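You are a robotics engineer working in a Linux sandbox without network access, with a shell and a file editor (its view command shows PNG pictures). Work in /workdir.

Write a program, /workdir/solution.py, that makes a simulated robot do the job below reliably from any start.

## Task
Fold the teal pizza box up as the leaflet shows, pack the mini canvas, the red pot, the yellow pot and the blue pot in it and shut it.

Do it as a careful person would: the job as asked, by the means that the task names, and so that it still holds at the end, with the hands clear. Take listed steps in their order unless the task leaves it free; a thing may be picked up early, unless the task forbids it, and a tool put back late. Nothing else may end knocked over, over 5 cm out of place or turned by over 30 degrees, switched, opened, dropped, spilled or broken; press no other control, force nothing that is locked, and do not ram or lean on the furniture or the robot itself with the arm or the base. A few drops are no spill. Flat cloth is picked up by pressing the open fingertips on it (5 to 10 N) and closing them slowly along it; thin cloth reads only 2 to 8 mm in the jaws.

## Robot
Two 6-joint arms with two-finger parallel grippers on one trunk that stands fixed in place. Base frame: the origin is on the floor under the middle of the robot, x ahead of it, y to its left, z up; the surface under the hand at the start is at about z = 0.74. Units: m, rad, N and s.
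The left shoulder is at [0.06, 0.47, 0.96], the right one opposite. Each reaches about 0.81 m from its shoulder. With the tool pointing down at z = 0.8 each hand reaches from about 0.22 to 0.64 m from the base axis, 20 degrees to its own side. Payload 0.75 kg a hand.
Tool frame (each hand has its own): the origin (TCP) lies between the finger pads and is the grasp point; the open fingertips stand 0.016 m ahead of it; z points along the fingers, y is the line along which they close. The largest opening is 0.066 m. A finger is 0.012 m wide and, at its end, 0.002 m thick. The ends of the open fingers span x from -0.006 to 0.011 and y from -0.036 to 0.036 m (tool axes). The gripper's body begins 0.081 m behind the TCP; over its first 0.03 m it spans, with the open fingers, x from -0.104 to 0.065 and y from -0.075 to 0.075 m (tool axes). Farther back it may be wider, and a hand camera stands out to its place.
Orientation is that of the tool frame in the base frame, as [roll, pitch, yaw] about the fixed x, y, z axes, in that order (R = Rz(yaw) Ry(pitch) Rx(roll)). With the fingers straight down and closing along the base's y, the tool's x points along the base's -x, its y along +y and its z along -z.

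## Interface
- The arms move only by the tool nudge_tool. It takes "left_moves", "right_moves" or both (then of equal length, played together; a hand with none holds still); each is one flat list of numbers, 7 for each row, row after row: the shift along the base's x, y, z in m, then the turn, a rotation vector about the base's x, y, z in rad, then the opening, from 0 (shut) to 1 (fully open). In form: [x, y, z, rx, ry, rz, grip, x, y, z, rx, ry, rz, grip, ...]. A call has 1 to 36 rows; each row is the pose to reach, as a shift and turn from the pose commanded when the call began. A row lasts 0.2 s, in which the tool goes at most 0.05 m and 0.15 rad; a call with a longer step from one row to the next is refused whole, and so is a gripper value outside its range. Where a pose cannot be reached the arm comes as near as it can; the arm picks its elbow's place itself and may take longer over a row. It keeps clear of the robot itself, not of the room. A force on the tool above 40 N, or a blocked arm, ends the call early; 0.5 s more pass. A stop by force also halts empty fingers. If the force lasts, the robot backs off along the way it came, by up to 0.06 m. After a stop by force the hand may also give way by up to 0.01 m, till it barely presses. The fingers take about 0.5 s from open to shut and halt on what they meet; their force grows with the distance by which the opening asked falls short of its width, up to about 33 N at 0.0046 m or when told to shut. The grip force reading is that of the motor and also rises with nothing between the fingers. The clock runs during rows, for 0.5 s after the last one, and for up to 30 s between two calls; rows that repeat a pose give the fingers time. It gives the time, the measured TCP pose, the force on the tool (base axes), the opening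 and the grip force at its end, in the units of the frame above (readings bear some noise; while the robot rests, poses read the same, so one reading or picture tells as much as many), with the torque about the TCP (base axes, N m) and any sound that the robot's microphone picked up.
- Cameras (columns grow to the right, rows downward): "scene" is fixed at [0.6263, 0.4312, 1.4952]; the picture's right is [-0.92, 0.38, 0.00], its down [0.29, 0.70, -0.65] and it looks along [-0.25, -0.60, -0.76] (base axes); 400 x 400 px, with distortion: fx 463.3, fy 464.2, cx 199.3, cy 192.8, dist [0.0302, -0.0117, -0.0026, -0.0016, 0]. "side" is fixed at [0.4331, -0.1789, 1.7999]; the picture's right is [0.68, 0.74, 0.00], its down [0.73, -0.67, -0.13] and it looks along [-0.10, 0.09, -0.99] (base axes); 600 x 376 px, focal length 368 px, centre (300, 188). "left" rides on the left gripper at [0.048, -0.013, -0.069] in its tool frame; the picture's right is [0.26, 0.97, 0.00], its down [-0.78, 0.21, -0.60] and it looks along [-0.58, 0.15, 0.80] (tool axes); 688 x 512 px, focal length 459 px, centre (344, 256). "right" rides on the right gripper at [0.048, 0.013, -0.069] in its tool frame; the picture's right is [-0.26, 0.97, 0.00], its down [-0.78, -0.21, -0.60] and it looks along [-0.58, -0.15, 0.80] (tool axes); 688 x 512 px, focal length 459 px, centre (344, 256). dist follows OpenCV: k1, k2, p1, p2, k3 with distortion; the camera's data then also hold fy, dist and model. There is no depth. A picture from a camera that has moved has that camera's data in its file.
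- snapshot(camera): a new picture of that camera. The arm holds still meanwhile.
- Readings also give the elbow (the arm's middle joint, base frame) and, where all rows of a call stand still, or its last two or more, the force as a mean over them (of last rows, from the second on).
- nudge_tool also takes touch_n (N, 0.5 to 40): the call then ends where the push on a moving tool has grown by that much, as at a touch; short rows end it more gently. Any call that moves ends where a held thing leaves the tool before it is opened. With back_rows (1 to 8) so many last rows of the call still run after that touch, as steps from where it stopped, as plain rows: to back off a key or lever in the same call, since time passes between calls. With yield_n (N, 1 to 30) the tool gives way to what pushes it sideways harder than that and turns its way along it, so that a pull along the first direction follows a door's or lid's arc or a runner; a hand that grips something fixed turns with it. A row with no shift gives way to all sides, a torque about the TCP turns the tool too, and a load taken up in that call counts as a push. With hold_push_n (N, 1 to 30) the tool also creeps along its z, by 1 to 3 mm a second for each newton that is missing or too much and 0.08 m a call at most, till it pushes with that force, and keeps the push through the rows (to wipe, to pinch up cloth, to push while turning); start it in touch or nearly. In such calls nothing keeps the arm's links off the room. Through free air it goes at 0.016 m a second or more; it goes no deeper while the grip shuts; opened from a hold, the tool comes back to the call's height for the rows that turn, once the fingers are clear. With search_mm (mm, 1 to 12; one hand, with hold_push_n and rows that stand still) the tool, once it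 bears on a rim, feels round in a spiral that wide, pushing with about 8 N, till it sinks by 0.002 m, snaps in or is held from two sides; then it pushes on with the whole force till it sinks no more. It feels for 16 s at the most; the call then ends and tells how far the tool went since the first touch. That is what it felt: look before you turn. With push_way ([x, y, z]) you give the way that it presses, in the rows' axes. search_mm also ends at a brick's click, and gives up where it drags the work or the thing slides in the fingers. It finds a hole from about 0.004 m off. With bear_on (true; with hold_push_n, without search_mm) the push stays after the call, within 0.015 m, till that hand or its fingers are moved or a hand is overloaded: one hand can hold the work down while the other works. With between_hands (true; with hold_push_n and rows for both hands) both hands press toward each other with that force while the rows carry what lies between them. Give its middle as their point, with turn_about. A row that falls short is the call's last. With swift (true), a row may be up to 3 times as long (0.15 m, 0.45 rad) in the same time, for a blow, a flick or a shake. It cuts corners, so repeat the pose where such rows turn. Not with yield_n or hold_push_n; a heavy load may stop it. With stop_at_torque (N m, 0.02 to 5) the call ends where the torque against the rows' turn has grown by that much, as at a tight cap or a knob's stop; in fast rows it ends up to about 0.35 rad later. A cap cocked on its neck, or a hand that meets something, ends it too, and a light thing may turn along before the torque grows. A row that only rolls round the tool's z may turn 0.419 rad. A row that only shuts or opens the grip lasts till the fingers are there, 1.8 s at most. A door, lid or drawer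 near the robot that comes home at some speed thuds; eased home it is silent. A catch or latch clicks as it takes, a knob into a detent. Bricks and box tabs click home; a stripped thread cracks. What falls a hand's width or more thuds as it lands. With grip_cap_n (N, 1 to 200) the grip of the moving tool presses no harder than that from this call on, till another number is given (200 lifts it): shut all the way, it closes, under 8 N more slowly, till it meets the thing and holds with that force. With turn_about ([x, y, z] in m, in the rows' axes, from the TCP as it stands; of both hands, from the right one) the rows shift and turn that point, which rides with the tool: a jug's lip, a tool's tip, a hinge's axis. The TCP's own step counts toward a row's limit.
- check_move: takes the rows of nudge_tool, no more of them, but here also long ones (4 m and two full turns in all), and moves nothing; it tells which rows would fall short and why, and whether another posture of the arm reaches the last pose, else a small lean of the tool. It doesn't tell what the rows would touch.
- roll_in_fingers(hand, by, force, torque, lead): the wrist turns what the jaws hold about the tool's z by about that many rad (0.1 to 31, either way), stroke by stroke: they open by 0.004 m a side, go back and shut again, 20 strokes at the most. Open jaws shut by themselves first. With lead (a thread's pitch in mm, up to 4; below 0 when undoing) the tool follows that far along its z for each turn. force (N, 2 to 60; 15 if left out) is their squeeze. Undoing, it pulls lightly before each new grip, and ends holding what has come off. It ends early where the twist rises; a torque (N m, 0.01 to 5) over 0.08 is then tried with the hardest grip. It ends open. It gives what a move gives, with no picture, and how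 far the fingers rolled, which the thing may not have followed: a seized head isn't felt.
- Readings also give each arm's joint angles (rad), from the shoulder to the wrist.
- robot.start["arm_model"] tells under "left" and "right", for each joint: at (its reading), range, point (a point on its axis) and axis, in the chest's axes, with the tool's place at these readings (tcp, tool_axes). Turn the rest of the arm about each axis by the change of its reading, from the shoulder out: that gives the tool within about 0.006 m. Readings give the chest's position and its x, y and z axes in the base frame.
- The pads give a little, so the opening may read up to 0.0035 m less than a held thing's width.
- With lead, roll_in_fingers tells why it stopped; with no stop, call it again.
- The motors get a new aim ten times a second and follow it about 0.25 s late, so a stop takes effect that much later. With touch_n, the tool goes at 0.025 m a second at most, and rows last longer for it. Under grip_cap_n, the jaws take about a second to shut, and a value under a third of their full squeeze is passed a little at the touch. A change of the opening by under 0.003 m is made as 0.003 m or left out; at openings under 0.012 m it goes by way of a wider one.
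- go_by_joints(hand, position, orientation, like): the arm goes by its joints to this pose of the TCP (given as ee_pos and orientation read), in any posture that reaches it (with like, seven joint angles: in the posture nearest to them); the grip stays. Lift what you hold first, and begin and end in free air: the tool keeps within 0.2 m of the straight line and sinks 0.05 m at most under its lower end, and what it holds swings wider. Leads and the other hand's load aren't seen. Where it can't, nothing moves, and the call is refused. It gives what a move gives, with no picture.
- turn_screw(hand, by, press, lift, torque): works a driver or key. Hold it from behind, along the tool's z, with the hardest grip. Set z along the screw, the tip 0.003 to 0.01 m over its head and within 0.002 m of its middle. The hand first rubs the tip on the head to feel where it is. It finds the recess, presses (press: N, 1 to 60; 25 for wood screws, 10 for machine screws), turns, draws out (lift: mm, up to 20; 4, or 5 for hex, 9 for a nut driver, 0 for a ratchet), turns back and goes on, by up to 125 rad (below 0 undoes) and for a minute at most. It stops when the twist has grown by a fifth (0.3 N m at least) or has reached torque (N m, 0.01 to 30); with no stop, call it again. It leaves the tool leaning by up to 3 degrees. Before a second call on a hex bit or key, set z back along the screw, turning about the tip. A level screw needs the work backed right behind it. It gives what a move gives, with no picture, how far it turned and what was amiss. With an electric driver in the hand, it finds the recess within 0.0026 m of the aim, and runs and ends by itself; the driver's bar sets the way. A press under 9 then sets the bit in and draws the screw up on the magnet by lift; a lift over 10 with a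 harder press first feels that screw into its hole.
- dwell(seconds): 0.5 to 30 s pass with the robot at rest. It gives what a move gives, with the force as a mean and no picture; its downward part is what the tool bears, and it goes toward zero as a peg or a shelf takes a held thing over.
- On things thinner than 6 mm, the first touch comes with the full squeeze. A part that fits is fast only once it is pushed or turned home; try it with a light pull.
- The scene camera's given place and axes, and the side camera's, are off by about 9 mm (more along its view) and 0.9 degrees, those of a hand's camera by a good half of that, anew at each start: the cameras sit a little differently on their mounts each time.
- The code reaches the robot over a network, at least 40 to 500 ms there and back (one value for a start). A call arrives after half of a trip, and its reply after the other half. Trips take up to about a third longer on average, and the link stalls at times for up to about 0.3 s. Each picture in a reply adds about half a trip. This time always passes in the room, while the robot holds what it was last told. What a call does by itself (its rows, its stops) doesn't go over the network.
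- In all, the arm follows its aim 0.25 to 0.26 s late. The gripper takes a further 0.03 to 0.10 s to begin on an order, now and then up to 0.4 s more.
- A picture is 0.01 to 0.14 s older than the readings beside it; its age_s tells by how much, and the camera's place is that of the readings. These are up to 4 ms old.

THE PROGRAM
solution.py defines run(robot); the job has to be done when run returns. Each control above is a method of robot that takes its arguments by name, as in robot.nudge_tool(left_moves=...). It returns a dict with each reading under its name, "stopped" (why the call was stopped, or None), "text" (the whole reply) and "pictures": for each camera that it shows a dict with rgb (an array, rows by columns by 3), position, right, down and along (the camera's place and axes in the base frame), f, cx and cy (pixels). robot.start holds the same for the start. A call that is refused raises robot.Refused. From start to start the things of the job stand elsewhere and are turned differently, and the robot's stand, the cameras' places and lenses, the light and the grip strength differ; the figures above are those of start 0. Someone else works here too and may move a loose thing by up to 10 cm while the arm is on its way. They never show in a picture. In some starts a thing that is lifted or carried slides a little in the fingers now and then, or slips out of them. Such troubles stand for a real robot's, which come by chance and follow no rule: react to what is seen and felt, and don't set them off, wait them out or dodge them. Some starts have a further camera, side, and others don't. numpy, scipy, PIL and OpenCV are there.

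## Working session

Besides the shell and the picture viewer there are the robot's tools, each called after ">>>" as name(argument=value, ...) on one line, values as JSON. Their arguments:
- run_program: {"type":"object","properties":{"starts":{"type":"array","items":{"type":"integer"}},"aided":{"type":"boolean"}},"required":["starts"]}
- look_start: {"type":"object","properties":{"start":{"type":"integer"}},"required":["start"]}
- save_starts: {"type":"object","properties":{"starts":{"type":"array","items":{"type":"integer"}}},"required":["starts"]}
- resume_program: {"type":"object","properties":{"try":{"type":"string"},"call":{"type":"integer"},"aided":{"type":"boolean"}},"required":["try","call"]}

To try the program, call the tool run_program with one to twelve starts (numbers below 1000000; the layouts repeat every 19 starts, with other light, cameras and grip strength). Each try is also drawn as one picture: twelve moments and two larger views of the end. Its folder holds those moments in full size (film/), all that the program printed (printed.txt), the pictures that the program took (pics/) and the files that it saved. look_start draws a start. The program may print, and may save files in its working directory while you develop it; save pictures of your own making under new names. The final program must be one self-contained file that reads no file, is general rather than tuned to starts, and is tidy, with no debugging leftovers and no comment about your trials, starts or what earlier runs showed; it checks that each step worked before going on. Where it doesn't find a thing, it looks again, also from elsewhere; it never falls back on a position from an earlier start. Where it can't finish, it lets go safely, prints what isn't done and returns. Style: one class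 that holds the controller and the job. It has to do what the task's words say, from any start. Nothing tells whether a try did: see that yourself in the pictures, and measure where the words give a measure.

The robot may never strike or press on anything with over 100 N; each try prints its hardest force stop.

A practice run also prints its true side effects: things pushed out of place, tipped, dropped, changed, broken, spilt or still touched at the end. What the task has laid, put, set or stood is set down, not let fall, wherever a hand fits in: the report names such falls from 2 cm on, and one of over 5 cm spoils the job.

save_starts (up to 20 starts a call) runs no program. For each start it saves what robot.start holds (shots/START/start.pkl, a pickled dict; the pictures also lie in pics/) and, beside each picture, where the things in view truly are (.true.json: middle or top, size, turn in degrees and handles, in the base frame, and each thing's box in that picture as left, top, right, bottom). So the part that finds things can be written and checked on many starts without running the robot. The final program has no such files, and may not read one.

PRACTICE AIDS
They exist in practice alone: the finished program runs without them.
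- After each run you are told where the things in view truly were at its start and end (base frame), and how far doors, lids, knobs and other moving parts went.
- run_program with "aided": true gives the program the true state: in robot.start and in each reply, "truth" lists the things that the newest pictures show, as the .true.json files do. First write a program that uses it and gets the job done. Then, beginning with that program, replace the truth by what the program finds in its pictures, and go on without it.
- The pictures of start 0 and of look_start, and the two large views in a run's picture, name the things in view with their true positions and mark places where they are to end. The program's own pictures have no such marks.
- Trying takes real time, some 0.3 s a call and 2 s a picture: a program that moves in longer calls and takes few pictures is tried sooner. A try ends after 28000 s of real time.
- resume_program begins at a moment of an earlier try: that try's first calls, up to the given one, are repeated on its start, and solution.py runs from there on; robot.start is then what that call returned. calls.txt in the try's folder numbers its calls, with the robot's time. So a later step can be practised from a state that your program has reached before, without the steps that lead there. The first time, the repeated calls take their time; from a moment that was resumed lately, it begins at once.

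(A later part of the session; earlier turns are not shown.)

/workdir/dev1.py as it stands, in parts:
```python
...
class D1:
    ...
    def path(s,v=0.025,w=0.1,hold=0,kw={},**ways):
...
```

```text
truly, at the end (base frame, m): teal pizza box middle [0.386, -0.011, 0.741], turned 165.0 degrees; mini canvas middle [0.352, -0.036, 0.752], turned 166.0 degrees; yellow pot middle [0.427, 0.017, 0.753], turned -77.0 degrees; blue pot middle [0.363, 0.042, 0.753], turned -63.0 degrees; teal pizza box back wall middle [0.363, -0.101, 0.767], turned to 87.9 degrees (shut 90.0, open 0.0); teal pizza box right front ear middle [0.353, 0.089, 0.767], turned to 89.6 degrees (shut 90.0, open 0.0); teal pizza box left back ear middle [0.42, -0.111, 0.767], turned to 89.5 degrees (shut 90.0, open 0.0); teal pizza box wall top middle [0.408, 0.075, 0.792], turned to 90.7 degrees (shut 90.0, open 0.0); teal pizza box front wall middle [0.409, 0.078, 0.767], turned to 89.4 degrees (shut 90.0, open 0.0); teal pizza box inner wall middle [0.407, 0.071, 0.767], turned to 88.5 degrees (shut 90.0, open 0.0); teal pizza box lid flap middle [0.406, 0.067, 0.765], turned to 85.5 degrees (shut 90.0, open 0.0); teal pizza box lid middle [0.384, -0.018, 0.789], turned to 94.3 degrees (shut 90.0, open 0.0); teal pizza box right side middle [0.302, 0.011, 0.767], turned to 89.7 degrees (shut 90.0, open 0.0); teal pizza box left front ear middle [0.464, 0.06, 0.767], turned to 89.6 degrees (shut 90.0, open 0.0); teal pizza box right lid wing middle [0.306, 0.005, 0.769], turned to 89.6 degrees (shut 90.0, open 0.0); teal pizza box left lid wing middle [0.464, -0.036, 0.769], turned to 90.3 degrees (shut 90.0, open 0.0)
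truly, parts that move: teal pizza box inner wall turns from 90 (shut) to 0 (open) degrees: 0 at the start, -0.1 to 109.4 on the way, 88.5 at the end; teal pizza box wall top turns from 90 (shut) to 0 (open) degrees: -0 at the start, -0.5 to 98 on the way, 90.7 at the end; teal pizza box front wall turns from 90 (shut) to 0 (open) degrees: -0 at the start, -0.1 to 90.6 on the way, 89.4 at the end; teal pizza box right front ear turns from 90 (shut) to 0 (open) degrees: -0 at the start, -30.3 to 147.9 on the way, 89.6 at the end; teal pizza box left side turns from 90 (shut) to 0 (open) degrees: 0 at the start, 0 to 149.5 on the way, 89.6 at the end; teal pizza box left front ear turns from 90 (shut) to 0 (open) degrees: -0 at the start, -32.2 to 148.8 on the way, 89.6 at the end; teal pizza box back wall turns from 90 (shut) to 0 (open) degrees: -0 at the start, -0.6 to 90.5 on the way, 87.9 at the end; teal pizza box left back ear turns from 90 (shut) to 0 (open) degrees: 0 at the start, -32.7 to 146 on the way, 89.5 at the end
The box is folded, packed and shut.

start 1054: the program ran to its end; ended at 1312 s after 646 calls; force stops 0; side effects: none; picture: runs/100_start1054/film.png
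truly, at the start (base frame, m): teal pizza box middle [0.418, -0.09, 0.741], turned -170.0 degrees; mini canvas middle [0.349, 0.244, 0.749], turned 107.0 degrees; teal pizza box inside top [0.418, -0.092, 0.743], turned -170.0 degrees; red pot middle [0.358, 0.36, 0.75], turned 20.0 degrees; yellow pot middle [0.541, 0.223, 0.75], turned 100.0 degrees; blue pot middle [0.253, 0.263, 0.75], turned -166.0 degrees; teal pizza box right side middle [0.307, -0.109, 0.741], turned to 0.0 degrees (shut 90.0, open 0.0); teal pizza box right front ear middle [0.288, 0.007, 0.741], turned to -0.0 degrees (shut 90.0, open 0.0); teal pizza box front wall middle [0.398, 0.025, 0.741], turned to -0.0 degrees (shut 90.0, open 0.0); teal pizza box wall top middle [0.393, 0.054, 0.741], turned to -0.0 degrees (shut 90.0, open 0.0); teal pizza box inner wall middle [0.389, 0.082, 0.741], turned to 0.0 degrees (shut 90.0, open 0.0); teal pizza box right back ear middle [0.327, -0.224, 0.741], turned to 0.0 degrees (shut 90.0, open 0.0); teal pizza box back wall middle [0.438, -0.206, 0.741], turned to -0.0 degrees (shut 90.0, open 0.0); teal pizza box left side middle [0.528, -0.072, 0.741], turned to 0.0 degrees (shut 90.0, open 0.0); teal pizza box left front ear middle [0.509, 0.044, 0.741], turned to -0.0 degrees (shut 90.0, open 0.0); teal pizza box left back ear middle [0.548, -0.187, 0.741], turned to 0.0 degrees (shut 90.0, open 0.0)
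truly, at the end (base frame, m): teal pizza box middle [0.387, -0.012, 0.741], turned 165.0 degrees; mini canvas middle [0.352, -0.03, 0.752], turned -15.0 degrees; teal pizza box inside top [0.387, -0.013, 0.743], turned 165.0 degrees; red pot middle [0.413, -0.056, 0.753], turned -49.0 degrees; yellow pot middle [0.429, 0.019, 0.753], turned 21.0 degrees; blue pot middle [0.362, 0.04, 0.753], turned 135.0 degrees; teal pizza box back wall middle [0.363, -0.101, 0.767], turned to 87.8 degrees (shut 90.0, open 0.0); teal pizza box right front ear middle [0.354, 0.088, 0.767], turned to 89.6 degrees (shut 90.0, open 0.0); teal pizza box right back ear middle [0.308, -0.082, 0.767], turned to 89.5 degrees (shut 90.0, open 0.0); teal pizza box wall top middle [0.41, 0.074, 0.793], turned to 86.4 degrees (shut 90.0, open 0.0); teal pizza box left back ear middle [0.421, -0.112, 0.767], turned to 89.5 degrees (shut 90.0, open 0.0); teal pizza box front wall middle [0.411, 0.077, 0.767], turned to 89.4 degrees (shut 90.0, open 0.0); teal pizza box inner wall middle [0.409, 0.07, 0.768], turned to 92.8 degrees (shut 90.0, open 0.0); teal pizza box lid flap middle [0.408, 0.066, 0.765], turned to 85.4 degrees (shut 90.0, open 0.0); teal pizza box lid middle [0.385, -0.018, 0.789], turned to 94.4 degrees (shut 90.0, open 0.0); teal pizza box right side middle [0.303, 0.01, 0.767], turned to 89.9 degrees (shut 90.0, open 0.0)
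truly, parts that move: teal pizza box right side turns from 90 (shut) to 0 (open) degrees: 0 at the start, 0 to 157.1 on the way, 89.9 at the end; teal pizza box right front ear turns from 90 (shut) to 0 (open) degrees: -0 at the start, -60.1 to 149.6 on the way, 89.6 at the end; teal pizza box front wall turns from 90 (shut) to 0 (open) degrees: -0 at the start, -0 to 90.6 on the way, 89.4 at the end; teal pizza box wall top turns from 90 (shut) to 0 (open) degrees: -0 at the start, -0.4 to 98.4 on the way, 86.4 at the end; teal pizza box inner wall turns from 90 (shut) to 0 (open) degrees: 0 at the start, 0 to 109.2 on the way, 92.8 at the end; teal pizza box right back ear turns from 90 (shut) to 0 (open) degrees: 0 at the start, -60.5 to 150.3 on the way, 89.5 at the end; teal pizza box back wall turns from 90 (shut) to 0 (open) degrees: -0 at the start, -0.4 to 90.5 on the way, 87.8 at the end; teal pizza box left side turns from 90 (shut) to 0 (open) degrees: 0 at the start, 0 to 147.6 on the way, 89.6 at the end
The box is folded, packed and shut.

start 1055: the program ran to its end; ended at 1516 s after 737 calls; force stops 0; side effects: none; picture: runs/100_start1055/film.png
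truly, at the start (base frame, m): teal pizza box middle [0.311, -0.148, 0.741], turned 113.0 degrees; mini canvas middle [0.627, 0.188, 0.749], turned -86.0 degrees; teal pizza box inside top [0.31, -0.149, 0.743], turned 113.0 degrees; red pot middle [0.497, 0.257, 0.75], turned -38.0 degrees; yellow pot middle [0.311, 0.074, 0.75], turned 130.0 degrees; blue pot middle [0.467, 0.076, 0.75], turned -54.0 degrees; teal pizza box front wall middle [0.419, -0.102, 0.741], turned to -0.0 degrees (shut 90.0, open 0.0); teal pizza box right side middle [0.267, -0.045, 0.741], turned to 0.0 degrees (shut 90.0, open 0.0); teal pizza box right front ear middle [0.375, 0.001, 0.741], turned to -0.0 degrees (shut 90.0, open 0.0); teal pizza box wall top middle [0.446, -0.09, 0.741], turned to -0.0 degrees (shut 90.0, open 0.0); teal pizza box inner wall middle [0.472, -0.079, 0.741], turned to 0.0 degrees (shut 90.0, open 0.0); teal pizza box left side middle [0.355, -0.251, 0.741], turned to 0.0 degrees (shut 90.0, open 0.0); teal pizza box back wall middle [0.203, -0.194, 0.741], turned to -0.0 degrees (shut 90.0, open 0.0); teal pizza box left front ear middle [0.463, -0.205, 0.741], turned to -0.0 degrees (shut 90.0, open 0.0); teal pizza box right back ear middle [0.16, -0.091, 0.741], turned to 0.0 degrees (shut 90.0, open 0.0); teal pizza box left back ear middle [0.248, -0.297, 0.741], turned to 0.0 degrees (shut 90.0, open 0.0)
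truly, at the end (base frame, m): teal pizza box middle [0.39, -0.014, 0.741], turned 164.0 degrees; mini canvas middle [0.355, -0.031, 0.752], turned 166.0 degrees; teal pizza box inside top [0.39, -0.015, 0.743], turned 164.0 degrees; red pot middle [0.414, -0.049, 0.753], turned -103.0 degrees; yellow pot middle [0.43, 0.015, 0.753], turned 82.0 degrees; blue pot middle [0.368, 0.043, 0.753], turned -144.0 degrees; teal pizza box back wall middle [0.365, -0.103, 0.767], turned to 87.6 degrees (shut 90.0, open 0.0); teal pizza box right front ear middle [0.359, 0.087, 0.767], turned to 89.6 degrees (shut 90.0, open 0.0); teal pizza box left back ear middle [0.422, -0.115, 0.767], turned to 89.4 degrees (shut 90.0, open 0.0); teal pizza box wall top middle [0.414, 0.071, 0.793], turned to 89.7 degrees (shut 90.0, open 0.0); teal pizza box front wall middle [0.415, 0.075, 0.767], turned to 89.4 degrees (shut 90.0, open 0.0); teal pizza box inner wall middle [0.413, 0.068, 0.767], turned to 89.5 degrees (shut 90.0, open 0.0); teal pizza box lid flap middle [0.412, 0.063, 0.766], turned to 85.6 degrees (shut 90.0, open 0.0); teal pizza box lid middle [0.388, -0.021, 0.79], turned to 94.2 degrees (shut 90.0, open 0.0); teal pizza box right side middle [0.307, 0.01, 0.767], turned to 89.6 degrees (shut 90.0, open 0.0); teal pizza box left front ear middle [0.47, 0.056, 0.767], turned to 89.6 degrees (shut 90.0, open 0.0)
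truly, parts that move: teal pizza box front wall turns from 90 (shut) to 0 (open) degrees: -0 at the start, -0.1 to 90.6 on the way, 89.4 at the end; teal pizza box right side turns from 90 (shut) to 0 (open) degrees: 0 at the start, 0 to 157.7 on the way, 89.6 at the end; teal pizza box right front ear turns from 90 (shut) to 0 (open) degrees: -0 at the start, -61.7 to 150.3 on the way, 89.6 at the end; teal pizza box wall top turns from 90 (shut) to 0 (open) degrees: -0 at the start, -0.5 to 98.3 on the way, 89.7 at the end; teal pizza box inner wall turns from 90 (shut) to 0 (open) degrees: 0 at the start, 0 to 109.6 on the way, 89.5 at the end; teal pizza box left side turns from 90 (shut) to 0 (open) degrees: 0 at the start, 0 to 148.2 on the way, 89.6 at the end; teal pizza box back wall turns from 90 (shut) to 0 (open) degrees: -0 at the start, -2.5 to 90.5 on the way, 87.6 at the end; teal pizza box left front ear turns from 90 (shut) to 0 (open) degrees: -0 at the start, -27.8 to 147.8 on the way, 89.6 at the end
The box is folded, packed and shut.

start 1056: the program ran to its end; ended at 1272 s after 651 calls; force stops 0; side effects: none; picture: runs/100_start1056/film.png
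truly, at the start (base frame, m): teal pizza box middle [0.366, -0.043, 0.741], turned -147.0 degrees; mini canvas middle [0.396, 0.239, 0.749], turned 176.0 degrees; teal pizza box inside top [0.367, -0.044, 0.743], turned -147.0 degrees; red pot middle [0.303, 0.223, 0.75], turned 72.0 degrees; yellow pot middle [0.517, 0.324, 0.75], turned 91.0 degrees; blue pot middle [0.569, 0.21, 0.75], turned 164.0 degrees; teal pizza box front wall middle [0.302, 0.056, 0.741], turned to -0.0 degrees (shut 90.0, open 0.0); teal pizza box wall top middle [0.286, 0.08, 0.741], turned to -0.0 degrees (shut 90.0, open 0.0); teal pizza box left side middle [0.46, 0.018, 0.741], turned to 0.0 degrees (shut 90.0, open 0.0); teal pizza box right side middle [0.272, -0.104, 0.741], turned to 0.0 degrees (shut 90.0, open 0.0); teal pizza box left front ear middle [0.396, 0.117, 0.741], turned to -0.0 degrees (shut 90.0, open 0.0); teal pizza box inner wall middle [0.271, 0.104, 0.741], turned to 0.0 degrees (shut 90.0, open 0.0); teal pizza box right front ear middle [0.208, -0.005, 0.741], turned to -0.0 degrees (shut 90.0, open 0.0); teal pizza box back wall middle [0.43, -0.141, 0.741], turned to -0.0 degrees (shut 90.0, open 0.0); teal pizza box left back ear middle [0.524, -0.08, 0.741], turned to 0.0 degrees (shut 90.0, open 0.0); teal pizza box right back ear middle [0.336, -0.202, 0.741], turned to 0.0 degrees (shut 90.0, open 0.0)
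truly, at the end (base frame, m): teal pizza box middle [0.386, -0.011, 0.741], turned 165.0 degrees; mini canvas middle [0.35, -0.029, 0.752], turned 165.0 degrees; teal pizza box inside top [0.385, -0.013, 0.743], turned 165.0 degrees; red pot middle [0.411, -0.051, 0.753], turned 26.0 degrees; yellow pot middle [0.428, 0.019, 0.753], turned 3.0 degrees; blue pot middle [0.362, 0.044, 0.753], turned 85.0 degrees; teal pizza box back wall middle [0.362, -0.101, 0.767], turned to 87.6 degrees (shut 90.0, open 0.0); teal pizza box right front ear middle [0.353, 0.089, 0.767], turned to 89.6 degrees (shut 90.0, open 0.0); teal pizza box right back ear middle [0.306, -0.081, 0.767], turned to 89.4 degrees (shut 90.0, open 0.0); teal pizza box left back ear middle [0.419, -0.112, 0.767], turned to 89.4 degrees (shut 90.0, open 0.0); teal pizza box wall top middle [0.408, 0.074, 0.793], turned to 89.2 degrees (shut 90.0, open 0.0); teal pizza box front wall middle [0.409, 0.078, 0.767], turned to 89.4 degrees (shut 90.0, open 0.0); teal pizza box inner wall middle [0.407, 0.071, 0.767], turned to 90.0 degrees (shut 90.0, open 0.0); teal pizza box lid flap middle [0.406, 0.066, 0.767], turned to 85.8 degrees (shut 90.0, open 0.0); teal pizza box lid middle [0.384, -0.018, 0.79], turned to 93.9 degrees (shut 90.0, open 0.0); teal pizza box right side middle [0.302, 0.011, 0.767], turned to 89.6 degrees (shut 90.0, open 0.0)
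truly, parts that move: teal pizza box front wall turns from 90 (shut) to 0 (open) degrees: -0 at the start, -0.1 to 90.6 on the way, 89.4 at the end; teal pizza box wall top turns from 90 (shut) to 0 (open) degrees: -0 at the start, -0.5 to 98.3 on the way, 89.2 at the end; teal pizza box left side turns from 90 (shut) to 0 (open) degrees: 0 at the start, 0 to 146.5 on the way, 89.6 at the end; teal pizza box right side turns from 90 (shut) to 0 (open) degrees: 0 at the start, 0 to 156 on the way, 89.6 at the end; teal pizza box left front ear turns from 90 (shut) to 0 (open) degrees: -0 at the start, -23.7 to 149 on the way, 89.6 at the end; teal pizza box inner wall turns from 90 (shut) to 0 (open) degrees: 0 at the start, 0 to 109.9 on the way, 90 at the end; teal pizza box right front ear turns from 90 (shut) to 0 (open) degrees: -0 at the start, -56.3 to 149.2 on the way, 89.6 at the end; teal pizza box back wall turns from 90 (shut) to 0 (open) degrees: -0 at the start, -0.8 to 90.5 on the way, 87.6 at the end
The box is folded, packed and shut.

start 1057: the program ran to its end; ended at 1570 s after 761 calls; force stops 0; side effects: none; picture: runs/100_start1057/film.png
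truly, at the start (base frame, m): teal pizza box middle [0.329, -0.249, 0.741], turned 99.0 degrees; mini canvas middle [0.581, 0.079, 0.749], turned -49.0 degrees; teal pizza box inside top [0.327, -0.25, 0.743], turned 99.0 degrees; red pot middle [0.379, -0.024, 0.75], turned -110.0 degrees; yellow pot middle [0.585, -0.019, 0.75], turned 31.0 degrees; blue pot middle [0.485, -0.026, 0.75], turned 149.0 degrees; teal pizza box left front ear middle [0.463, -0.341, 0.741], turned to -0.0 degrees (shut 90.0, open 0.0); teal pizza box left side middle [0.347, -0.36, 0.741], turned to 0.0 degrees (shut 90.0, open 0.0); teal pizza box front wall middle [0.444, -0.231, 0.741], turned to -0.0 degrees (shut 90.0, open 0.0); teal pizza box wall top middle [0.473, -0.226, 0.741], turned to -0.0 degrees (shut 90.0, open 0.0); teal pizza box inner wall middle [0.501, -0.221, 0.741], turned to 0.0 degrees (shut 90.0, open 0.0); teal pizza box right front ear middle [0.427, -0.12, 0.741], turned to -0.0 degrees (shut 90.0, open 0.0); leaflet middle [0.507, -0.553, 0.873], turned -150.0 degrees; teal pizza box right side middle [0.311, -0.139, 0.741], turned to 0.0 degrees (shut 90.0, open 0.0); teal pizza box left back ear middle [0.231, -0.379, 0.741], turned to 0.0 degrees (shut 90.0, open 0.0); teal pizza box back wall middle [0.213, -0.268, 0.741], turned to -0.0 degrees (shut 90.0, open 0.0)
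truly, at the end (base frame, m): teal pizza box middle [0.389, -0.016, 0.741], turned 164.0 degrees; mini canvas middle [0.353, -0.039, 0.752], turned 166.0 degrees; yellow pot middle [0.433, 0.014, 0.753], turned -30.0 degrees; blue pot middle [0.368, 0.031, 0.753], turned 92.0 degrees; teal pizza box back wall middle [0.364, -0.105, 0.767], turned to 87.6 degrees (shut 90.0, open 0.0); teal pizza box right front ear middle [0.357, 0.085, 0.767], turned to 89.6 degrees (shut 90.0, open 0.0); teal pizza box right back ear middle [0.309, -0.085, 0.767], turned to 89.5 degrees (shut 90.0, open 0.0); teal pizza box wall top middle [0.413, 0.07, 0.793], turned to 86.5 degrees (shut 90.0, open 0.0); teal pizza box left back ear middle [0.421, -0.116, 0.767], turned to 89.5 degrees (shut 90.0, open 0.0); teal pizza box front wall middle [0.413, 0.073, 0.767], turned to 89.4 degrees (shut 90.0, open 0.0); teal pizza box inner wall middle [0.412, 0.066, 0.768], turned to 92.6 degrees (shut 90.0, open 0.0); teal pizza box lid flap middle [0.41, 0.062, 0.766], turned to 85.5 degrees (shut 90.0, open 0.0); teal pizza box lid middle [0.387, -0.022, 0.79], turned to 94.3 degrees (shut 90.0, open 0.0); teal pizza box right side middle [0.305, 0.008, 0.767], turned to 89.7 degrees (shut 90.0, open 0.0); teal pizza box left front ear middle [0.468, 0.054, 0.767], turned to 89.6 degrees (shut 90.0, open 0.0); teal pizza box right lid wing middle [0.308, 0.002, 0.769], turned to 89.3 degrees (shut 90.0, open 0.0)
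truly, parts that move: teal pizza box left front ear turns from 90 (shut) to 0 (open) degrees: -0 at the start, -27.5 to 148.7 on the way, 89.6 at the end; teal pizza box left side turns from 90 (shut) to 0 (open) degrees: 0 at the start, 0 to 147.9 on the way, 89.7 at the end; teal pizza box front wall turns from 90 (shut) to 0 (open) degrees: -0 at the start, -0.1 to 90.6 on the way, 89.4 at the end; teal pizza box wall top turns from 90 (shut) to 0 (open) degrees: -0 at the start, -0.4 to 98.3 on the way, 86.5 at the end; teal pizza box inner wall turns from 90 (shut) to 0 (open) degrees: 0 at the start, 0 to 109.1 on the way, 92.6 at the end; teal pizza box right front ear turns from 90 (shut) to 0 (open) degrees: -0 at the start, -34.7 to 149.3 on the way, 89.6 at the end; teal pizza box right side turns from 90 (shut) to 0 (open) degrees: 0 at the start, -0.1 to 150 on the way, 89.7 at the end; teal pizza box left back ear turns from 90 (shut) to 0 (open) degrees: 0 at the start, -27.8 to 145.9 on the way, 89.5 at the end
The box is folded, packed and shut.

start 1058: the program ran to its end; ended at 1479 s after 731 calls; force stops 0; side effects: none; picture: runs/100_start1058/film.png
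truly, at the start (base frame, m): teal pizza box middle [0.341, -0.256, 0.741], turned 145.0 degrees; mini canvas middle [0.643, 0.084, 0.749], turned 134.0 degrees; teal pizza box inside top [0.34, -0.257, 0.743], turned 145.0 degrees; red pot middle [0.5, 0.175, 0.75], turned -83.0 degrees; yellow pot middle [0.508, -0.071, 0.75], turned 121.0 degrees; blue pot middle [0.55, 0.0, 0.75], turned 14.0 degrees; teal pizza box right side middle [0.249, -0.192, 0.741], turned to 0.0 degrees (shut 90.0, open 0.0); teal pizza box back wall middle [0.274, -0.352, 0.741], turned to -0.0 degrees (shut 90.0, open 0.0); teal pizza box left side middle [0.433, -0.32, 0.741], turned to 0.0 degrees (shut 90.0, open 0.0); teal pizza box front wall middle [0.408, -0.159, 0.741], turned to -0.0 degrees (shut 90.0, open 0.0); teal pizza box wall top middle [0.424, -0.136, 0.741], turned to -0.0 degrees (shut 90.0, open 0.0); teal pizza box right back ear middle [0.182, -0.288, 0.741], turned to 0.0 degrees (shut 90.0, open 0.0); teal pizza box right front ear middle [0.316, -0.095, 0.741], turned to -0.0 degrees (shut 90.0, open 0.0); teal pizza box left back ear middle [0.366, -0.415, 0.741], turned to 0.0 degrees (shut 90.0, open 0.0); teal pizza box left front ear middle [0.5, -0.223, 0.741], turned to -0.0 degrees (shut 90.0, open 0.0); teal pizza box inner wall middle [0.44, -0.112, 0.741], turned to 0.0 degrees (shut 90.0, open 0.0)
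truly, at the end (base frame, m): teal pizza box middle [0.395, -0.011, 0.741], turned 165.0 degrees; mini canvas middle [0.358, -0.034, 0.752], turned -14.0 degrees; teal pizza box inside top [0.394, -0.012, 0.743], turned 165.0 degrees; red pot middle [0.419, -0.052, 0.753], turned -139.0 degrees; yellow pot middle [0.438, 0.016, 0.753], turned 153.0 degrees; blue pot middle [0.373, 0.043, 0.753], turned -45.0 degrees; teal pizza box back wall middle [0.371, -0.1, 0.767], turned to 87.6 degrees (shut 90.0, open 0.0); teal pizza box right front ear middle [0.362, 0.09, 0.767], turned to 89.6 degrees (shut 90.0, open 0.0); teal pizza box right back ear middle [0.316, -0.081, 0.767], turned to 89.4 degrees (shut 90.0, open 0.0); teal pizza box left back ear middle [0.428, -0.111, 0.767], turned to 89.4 degrees (shut 90.0, open 0.0); teal pizza box wall top middle [0.418, 0.075, 0.792], turned to 90.9 degrees (shut 90.0, open 0.0); teal pizza box front wall middle [0.419, 0.078, 0.767], turned to 89.4 degrees (shut 90.0, open 0.0); teal pizza box inner wall middle [0.417, 0.071, 0.767], turned to 88.3 degrees (shut 90.0, open 0.0); teal pizza box lid flap middle [0.416, 0.067, 0.767], turned to 85.9 degrees (shut 90.0, open 0.0); teal pizza box lid middle [0.393, -0.018, 0.79], turned to 93.8 degrees (shut 90.0, open 0.0); teal pizza box right side middle [0.311, 0.012, 0.767], turned to 89.6 degrees (shut 90.0, open 0.0)
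truly, parts that move: teal pizza box right side turns from 90 (shut) to 0 (open) degrees: 0 at the start, 0 to 150 on the way, 89.6 at the end; teal pizza box back wall turns from 90 (shut) to 0 (open) degrees: -0 at the start, -1.1 to 90.5 on the way, 87.6 at the end; teal pizza box left side turns from 90 (shut) to 0 (open) degrees: 0 at the start, 0 to 148.2 on the way, 89.6 at the end; teal pizza box front wall turns from 90 (shut) to 0 (open) degrees: -0 at the start, -0.1 to 90.6 on the way, 89.4 at the end; teal pizza box wall top turns from 90 (shut) to 0 (open) degrees: -0 at the start, -0.5 to 98.1 on the way, 90.9 at the end; teal pizza box right back ear turns from 90 (shut) to 0 (open) degrees: 0 at the start, -34.9 to 150.1 on the way, 89.4 at the end; teal pizza box right front ear turns from 90 (shut) to 0 (open) degrees: -0 at the start, -34.4 to 149.5 on the way, 89.6 at the end; teal pizza box left back ear turns from 90 (shut) to 0 (open) degrees: 0 at the start, -27.8 to 148.8 on the way, 89.4 at the end
The box is folded, packed and shut.

start 1059: the program ran to its end; ended at 1363 s after 761 calls; force stops 1, the hardest at 46 N; side effects: none; picture: runs/100_start1059/film.png
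truly, at the start (base frame, m): teal pizza box middle [0.379, -0.131, 0.741], turned 19.0 degrees; mini canvas middle [0.456, 0.225, 0.749], turned -20.0 degrees; teal pizza box inside top [0.378, -0.129, 0.743], turned 19.0 degrees; red pot middle [0.549, 0.231, 0.75], turned 43.0 degrees; yellow pot middle [0.248, 0.323, 0.75], turned 73.0 degrees; blue pot middle [0.368, 0.413, 0.75], turned -41.0 degrees; teal pizza box left back ear middle [0.235, -0.057, 0.741], turned to 0.0 degrees (shut 90.0, open 0.0); teal pizza box back wall middle [0.341, -0.02, 0.741], turned to -0.0 degrees (shut 90.0, open 0.0); teal pizza box left side middle [0.273, -0.167, 0.741], turned to 0.0 degrees (shut 90.0, open 0.0); teal pizza box left lid wing middle [0.207, 0.056, 0.741], turned to 0.0 degrees (shut 90.0, open 0.0); teal pizza box lid middle [0.305, 0.086, 0.741], turned to 0.0 degrees (shut 90.0, open 0.0); teal pizza box lid flap middle [0.27, 0.188, 0.741], turned to 0.0 degrees (shut 90.0, open 0.0); teal pizza box right back ear middle [0.447, 0.016, 0.741], turned to 0.0 degrees (shut 90.0, open 0.0); teal pizza box right lid wing middle [0.4, 0.122, 0.741], turned to 0.0 degrees (shut 90.0, open 0.0); teal pizza box right side middle [0.485, -0.095, 0.741], turned to 0.0 degrees (shut 90.0, open 0.0); teal pizza box left front ear middle [0.311, -0.278, 0.741], turned to -0.0 degrees (shut 90.0, open 0.0)
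truly, at the end (base frame, m): teal pizza box middle [0.39, -0.012, 0.741], turned 165.0 degrees; mini canvas middle [0.355, -0.03, 0.752], turned -11.0 degrees; teal pizza box inside top [0.389, -0.014, 0.743], turned 165.0 degrees; red pot middle [0.417, -0.05, 0.753], turned -36.0 degrees; yellow pot middle [0.431, 0.016, 0.753], turned 7.0 degrees; blue pot middle [0.367, 0.039, 0.753], turned -136.0 degrees; teal pizza box back wall middle [0.366, -0.102, 0.767], turned to 87.6 degrees (shut 90.0, open 0.0); teal pizza box right front ear middle [0.357, 0.088, 0.767], turned to 89.6 degrees (shut 90.0, open 0.0); teal pizza box right back ear middle [0.311, -0.083, 0.767], turned to 89.5 degrees (shut 90.0, open 0.0); teal pizza box wall top middle [0.413, 0.073, 0.793], turned to 85.2 degrees (shut 90.0, open 0.0); teal pizza box left back ear middle [0.423, -0.113, 0.767], turned to 89.5 degrees (shut 90.0, open 0.0); teal pizza box front wall middle [0.414, 0.076, 0.767], turned to 89.5 degrees (shut 90.0, open 0.0); teal pizza box inner wall middle [0.412, 0.069, 0.768], turned to 94.0 degrees (shut 90.0, open 0.0); teal pizza box lid flap middle [0.411, 0.065, 0.765], turned to 85.3 degrees (shut 90.0, open 0.0); teal pizza box lid middle [0.388, -0.019, 0.789], turned to 94.5 degrees (shut 90.0, open 0.0); teal pizza box right side middle [0.306, 0.01, 0.767], turned to 89.7 degrees (shut 90.0, open 0.0)
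truly, parts that move: teal pizza box left back ear turns from 90 (shut) to 0 (open) degrees: 0 at the start, -27.8 to 146.8 on the way, 89.5 at the end; teal pizza box back wall turns from 90 (shut) to 0 (open) degrees: -0 at the start, -1 to 90.5 on the way, 87.6 at the end; teal pizza box left side turns from 90 (shut) to 0 (open) degrees: 0 at the start, -0.1 to 148.2 on the way, 89.7 at the end; teal pizza box left lid wing turns from 90 (shut) to 0 (open) degrees: 0 at the start, 0 to 151.3 on the way, 89.1 at the end; teal pizza box lid turns from 90 (shut) to 0 (open) degrees: 0 at the start, -2 to 94.5 on the way, 94.5 at the end; teal pizza box lid flap turns from 90 (shut) to 0 (open) degrees: 0 at the start, -42.7 to 119.9 on the way, 85.3 at the end; teal pizza box right back ear turns from 90 (shut) to 0 (open) degrees: 0 at the start, -40.1 to 149.6 on the way, 89.5 at the end; teal pizza box right lid wing turns from 90 (shut) to 0 (open) degrees: 0 at the start, 0 to 149.2 on the way, 88.2 at the end
The box is folded, packed and shut.
```

```bash
cd /workdir && python - <<'E'
import glob,cv2,numpy as np,os
rows=[]
for s in (1048,1053,1057):
    fs=sorted(glob.glob(f'runs/100_start{s}/pics/*.png'))[-4:]
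    r=[]
    for f in fs:
        im=cv2.imread(f); im=(255*(im/255)**.65).astype(np.uint8); im=cv2.resize(im,(375,279),interpolation=cv2.INTER_AREA)
        cv2.putText(im,f'{s} '+os.path.basename(f),(5,18),0,.55,(0,255,255),2); r.append(im)
    rows.append(np.hstack(r))
cv2.imwrite('v/a.png',np.vstack(rows))
E
for s in 1059; do echo "$s: $(grep go_by_joints runs/100_start$s/calls.txt | awk '{printf "%s(%ds) ",$1,$2}') | dwell: $(grep dwell runs/100_start$s/calls.txt | awk '{printf "%d ",$2}')"; done; cmp solution.py runs/100_start1059/solution.py && cmp solution.py runs/099_start1036/solution.py && echo same
```

```text
1059: 2(1s) 5(5s) 103(158s) 105(162s) 207(336s) 212(341s) 296(479s) 302(486s) 475(836s) 477(839s)  | dwell: 516 536 635 668 734 886 919 995 1039 1068 1111 1339 
same
```

View /workdir/v/a.png

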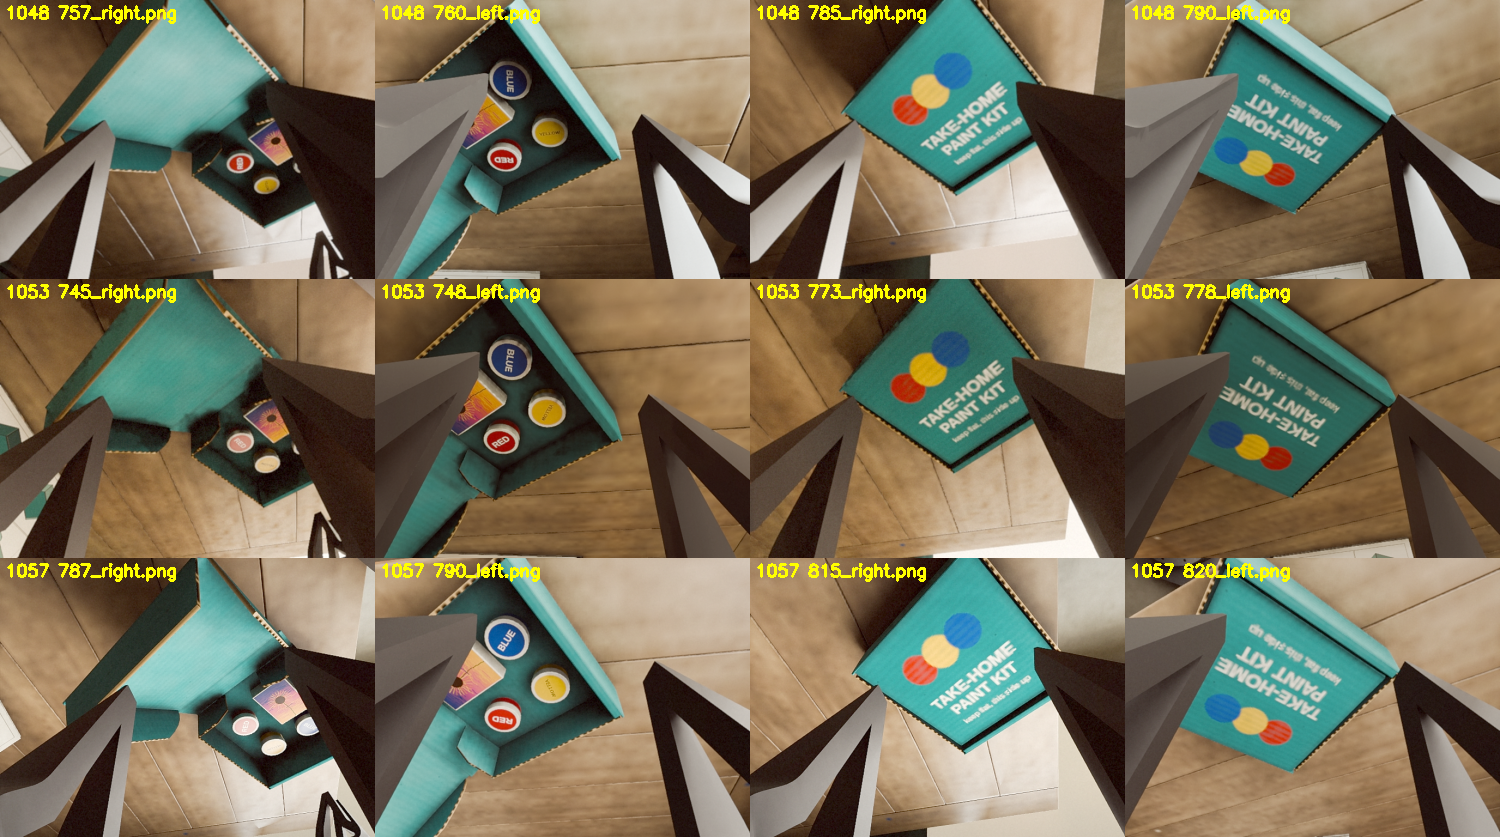

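```bash
cd /workdir && sed -n 88,112p runs/100_start1059/calls.txt | tr '\n' ';'; echo; ls runs/100_start1059/pics/*.png | xargs -n1 basename | cat -n | sed -n 24,50p | tr '\n' ' '; ls runs/100_start1059/film
```

```text
88 136.4 s nudge_tool;89 137.5 s nudge_tool;90 140.2 s nudge_tool;91 141.8 s nudge_tool;92 142.6 s nudge_tool;93 142.7 s snapshot;94 144.1 s nudge_tool;95 145.1 s nudge_tool;96 146.7 s nudge_tool;97 149.5 s nudge_tool;98 151.6 s nudge_tool;99 153.8 s nudge_tool;100 155.2 s nudge_tool;101 156.6 s nudge_tool;102 157.6 s nudge_tool;103 158.4 s go_by_joints;104 161.4 s nudge_tool;105 162.3 s go_by_joints;106 164.0 s nudge_tool;107 164.8 s nudge_tool;108 164.9 s snapshot;109 166.3 s nudge_tool;110 167.3 s nudge_tool;111 168.9 s nudge_tool;112 172.1 s nudge_tool;
    24	079_left.png     25	082_left.png     26	098_right.png     27	113_right.png     28	130_right.png     29	144_right.png     30	158_right.png     31	172_right.png     32	175_right.png     33	178_right.png     34	252_right.png     35	255_right.png     36	284_right.png     37	287_right.png     38	290_right.png     39	341_right.png     40	347_left.png     41	375_right.png     42	380_left.png     43	392_right.png     44	397_left.png     45	400_left.png     46	435_right.png     47	440_left.png     48	445_right.png     49	450_left.png     50	473_right.png 00_0s.png
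01_57s.png
02_106s.png
03_150s.png
04_238s.png
05_366s.png
06_567s.png
07_751s.png
08_925s.png
09_1014s.png
10_1120s.png
11_1363s.png
```

View /workdir/runs/100_start1059/film.png

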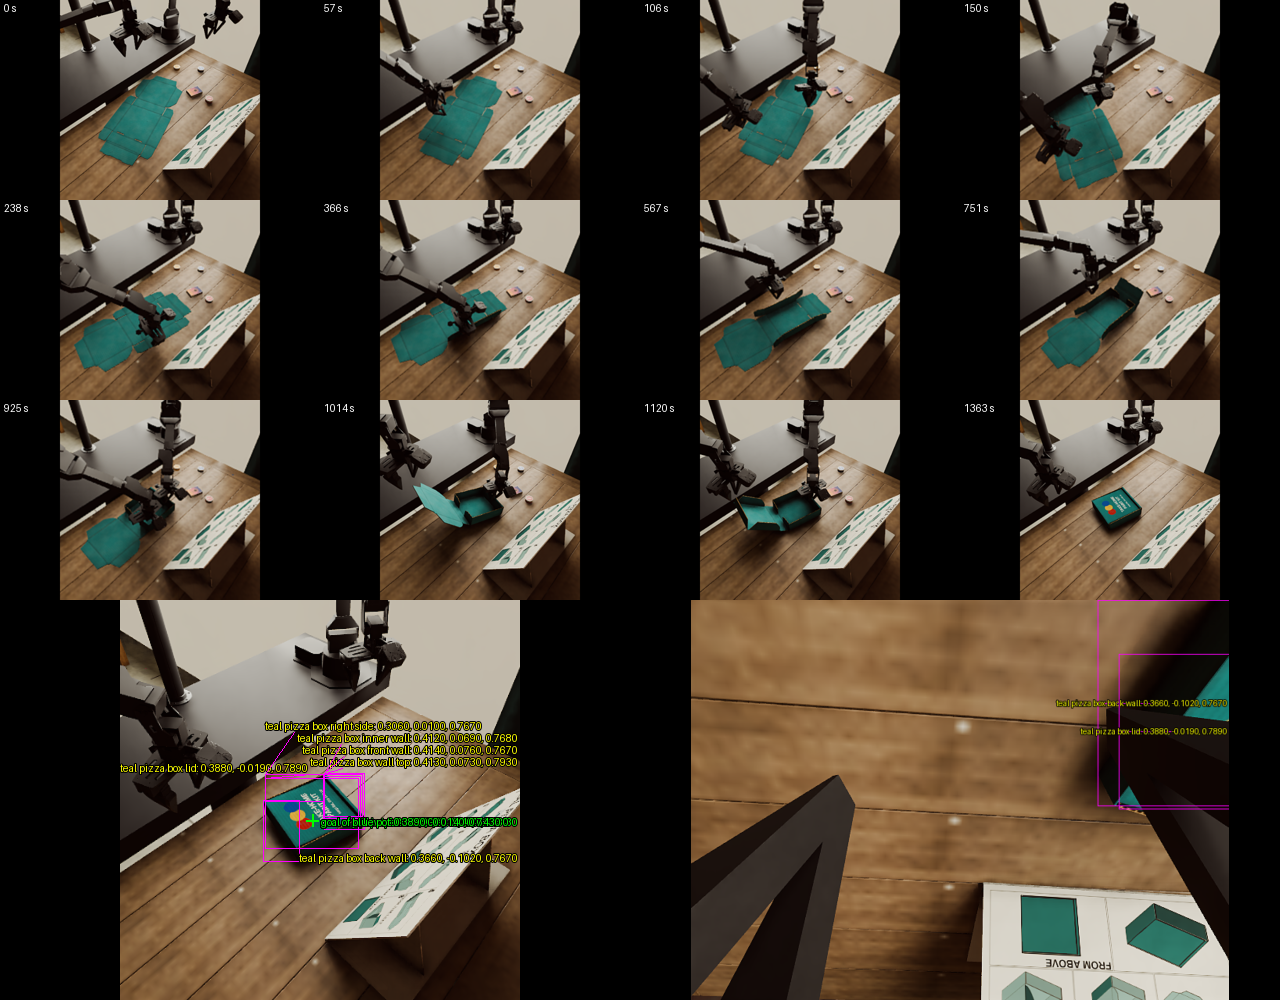

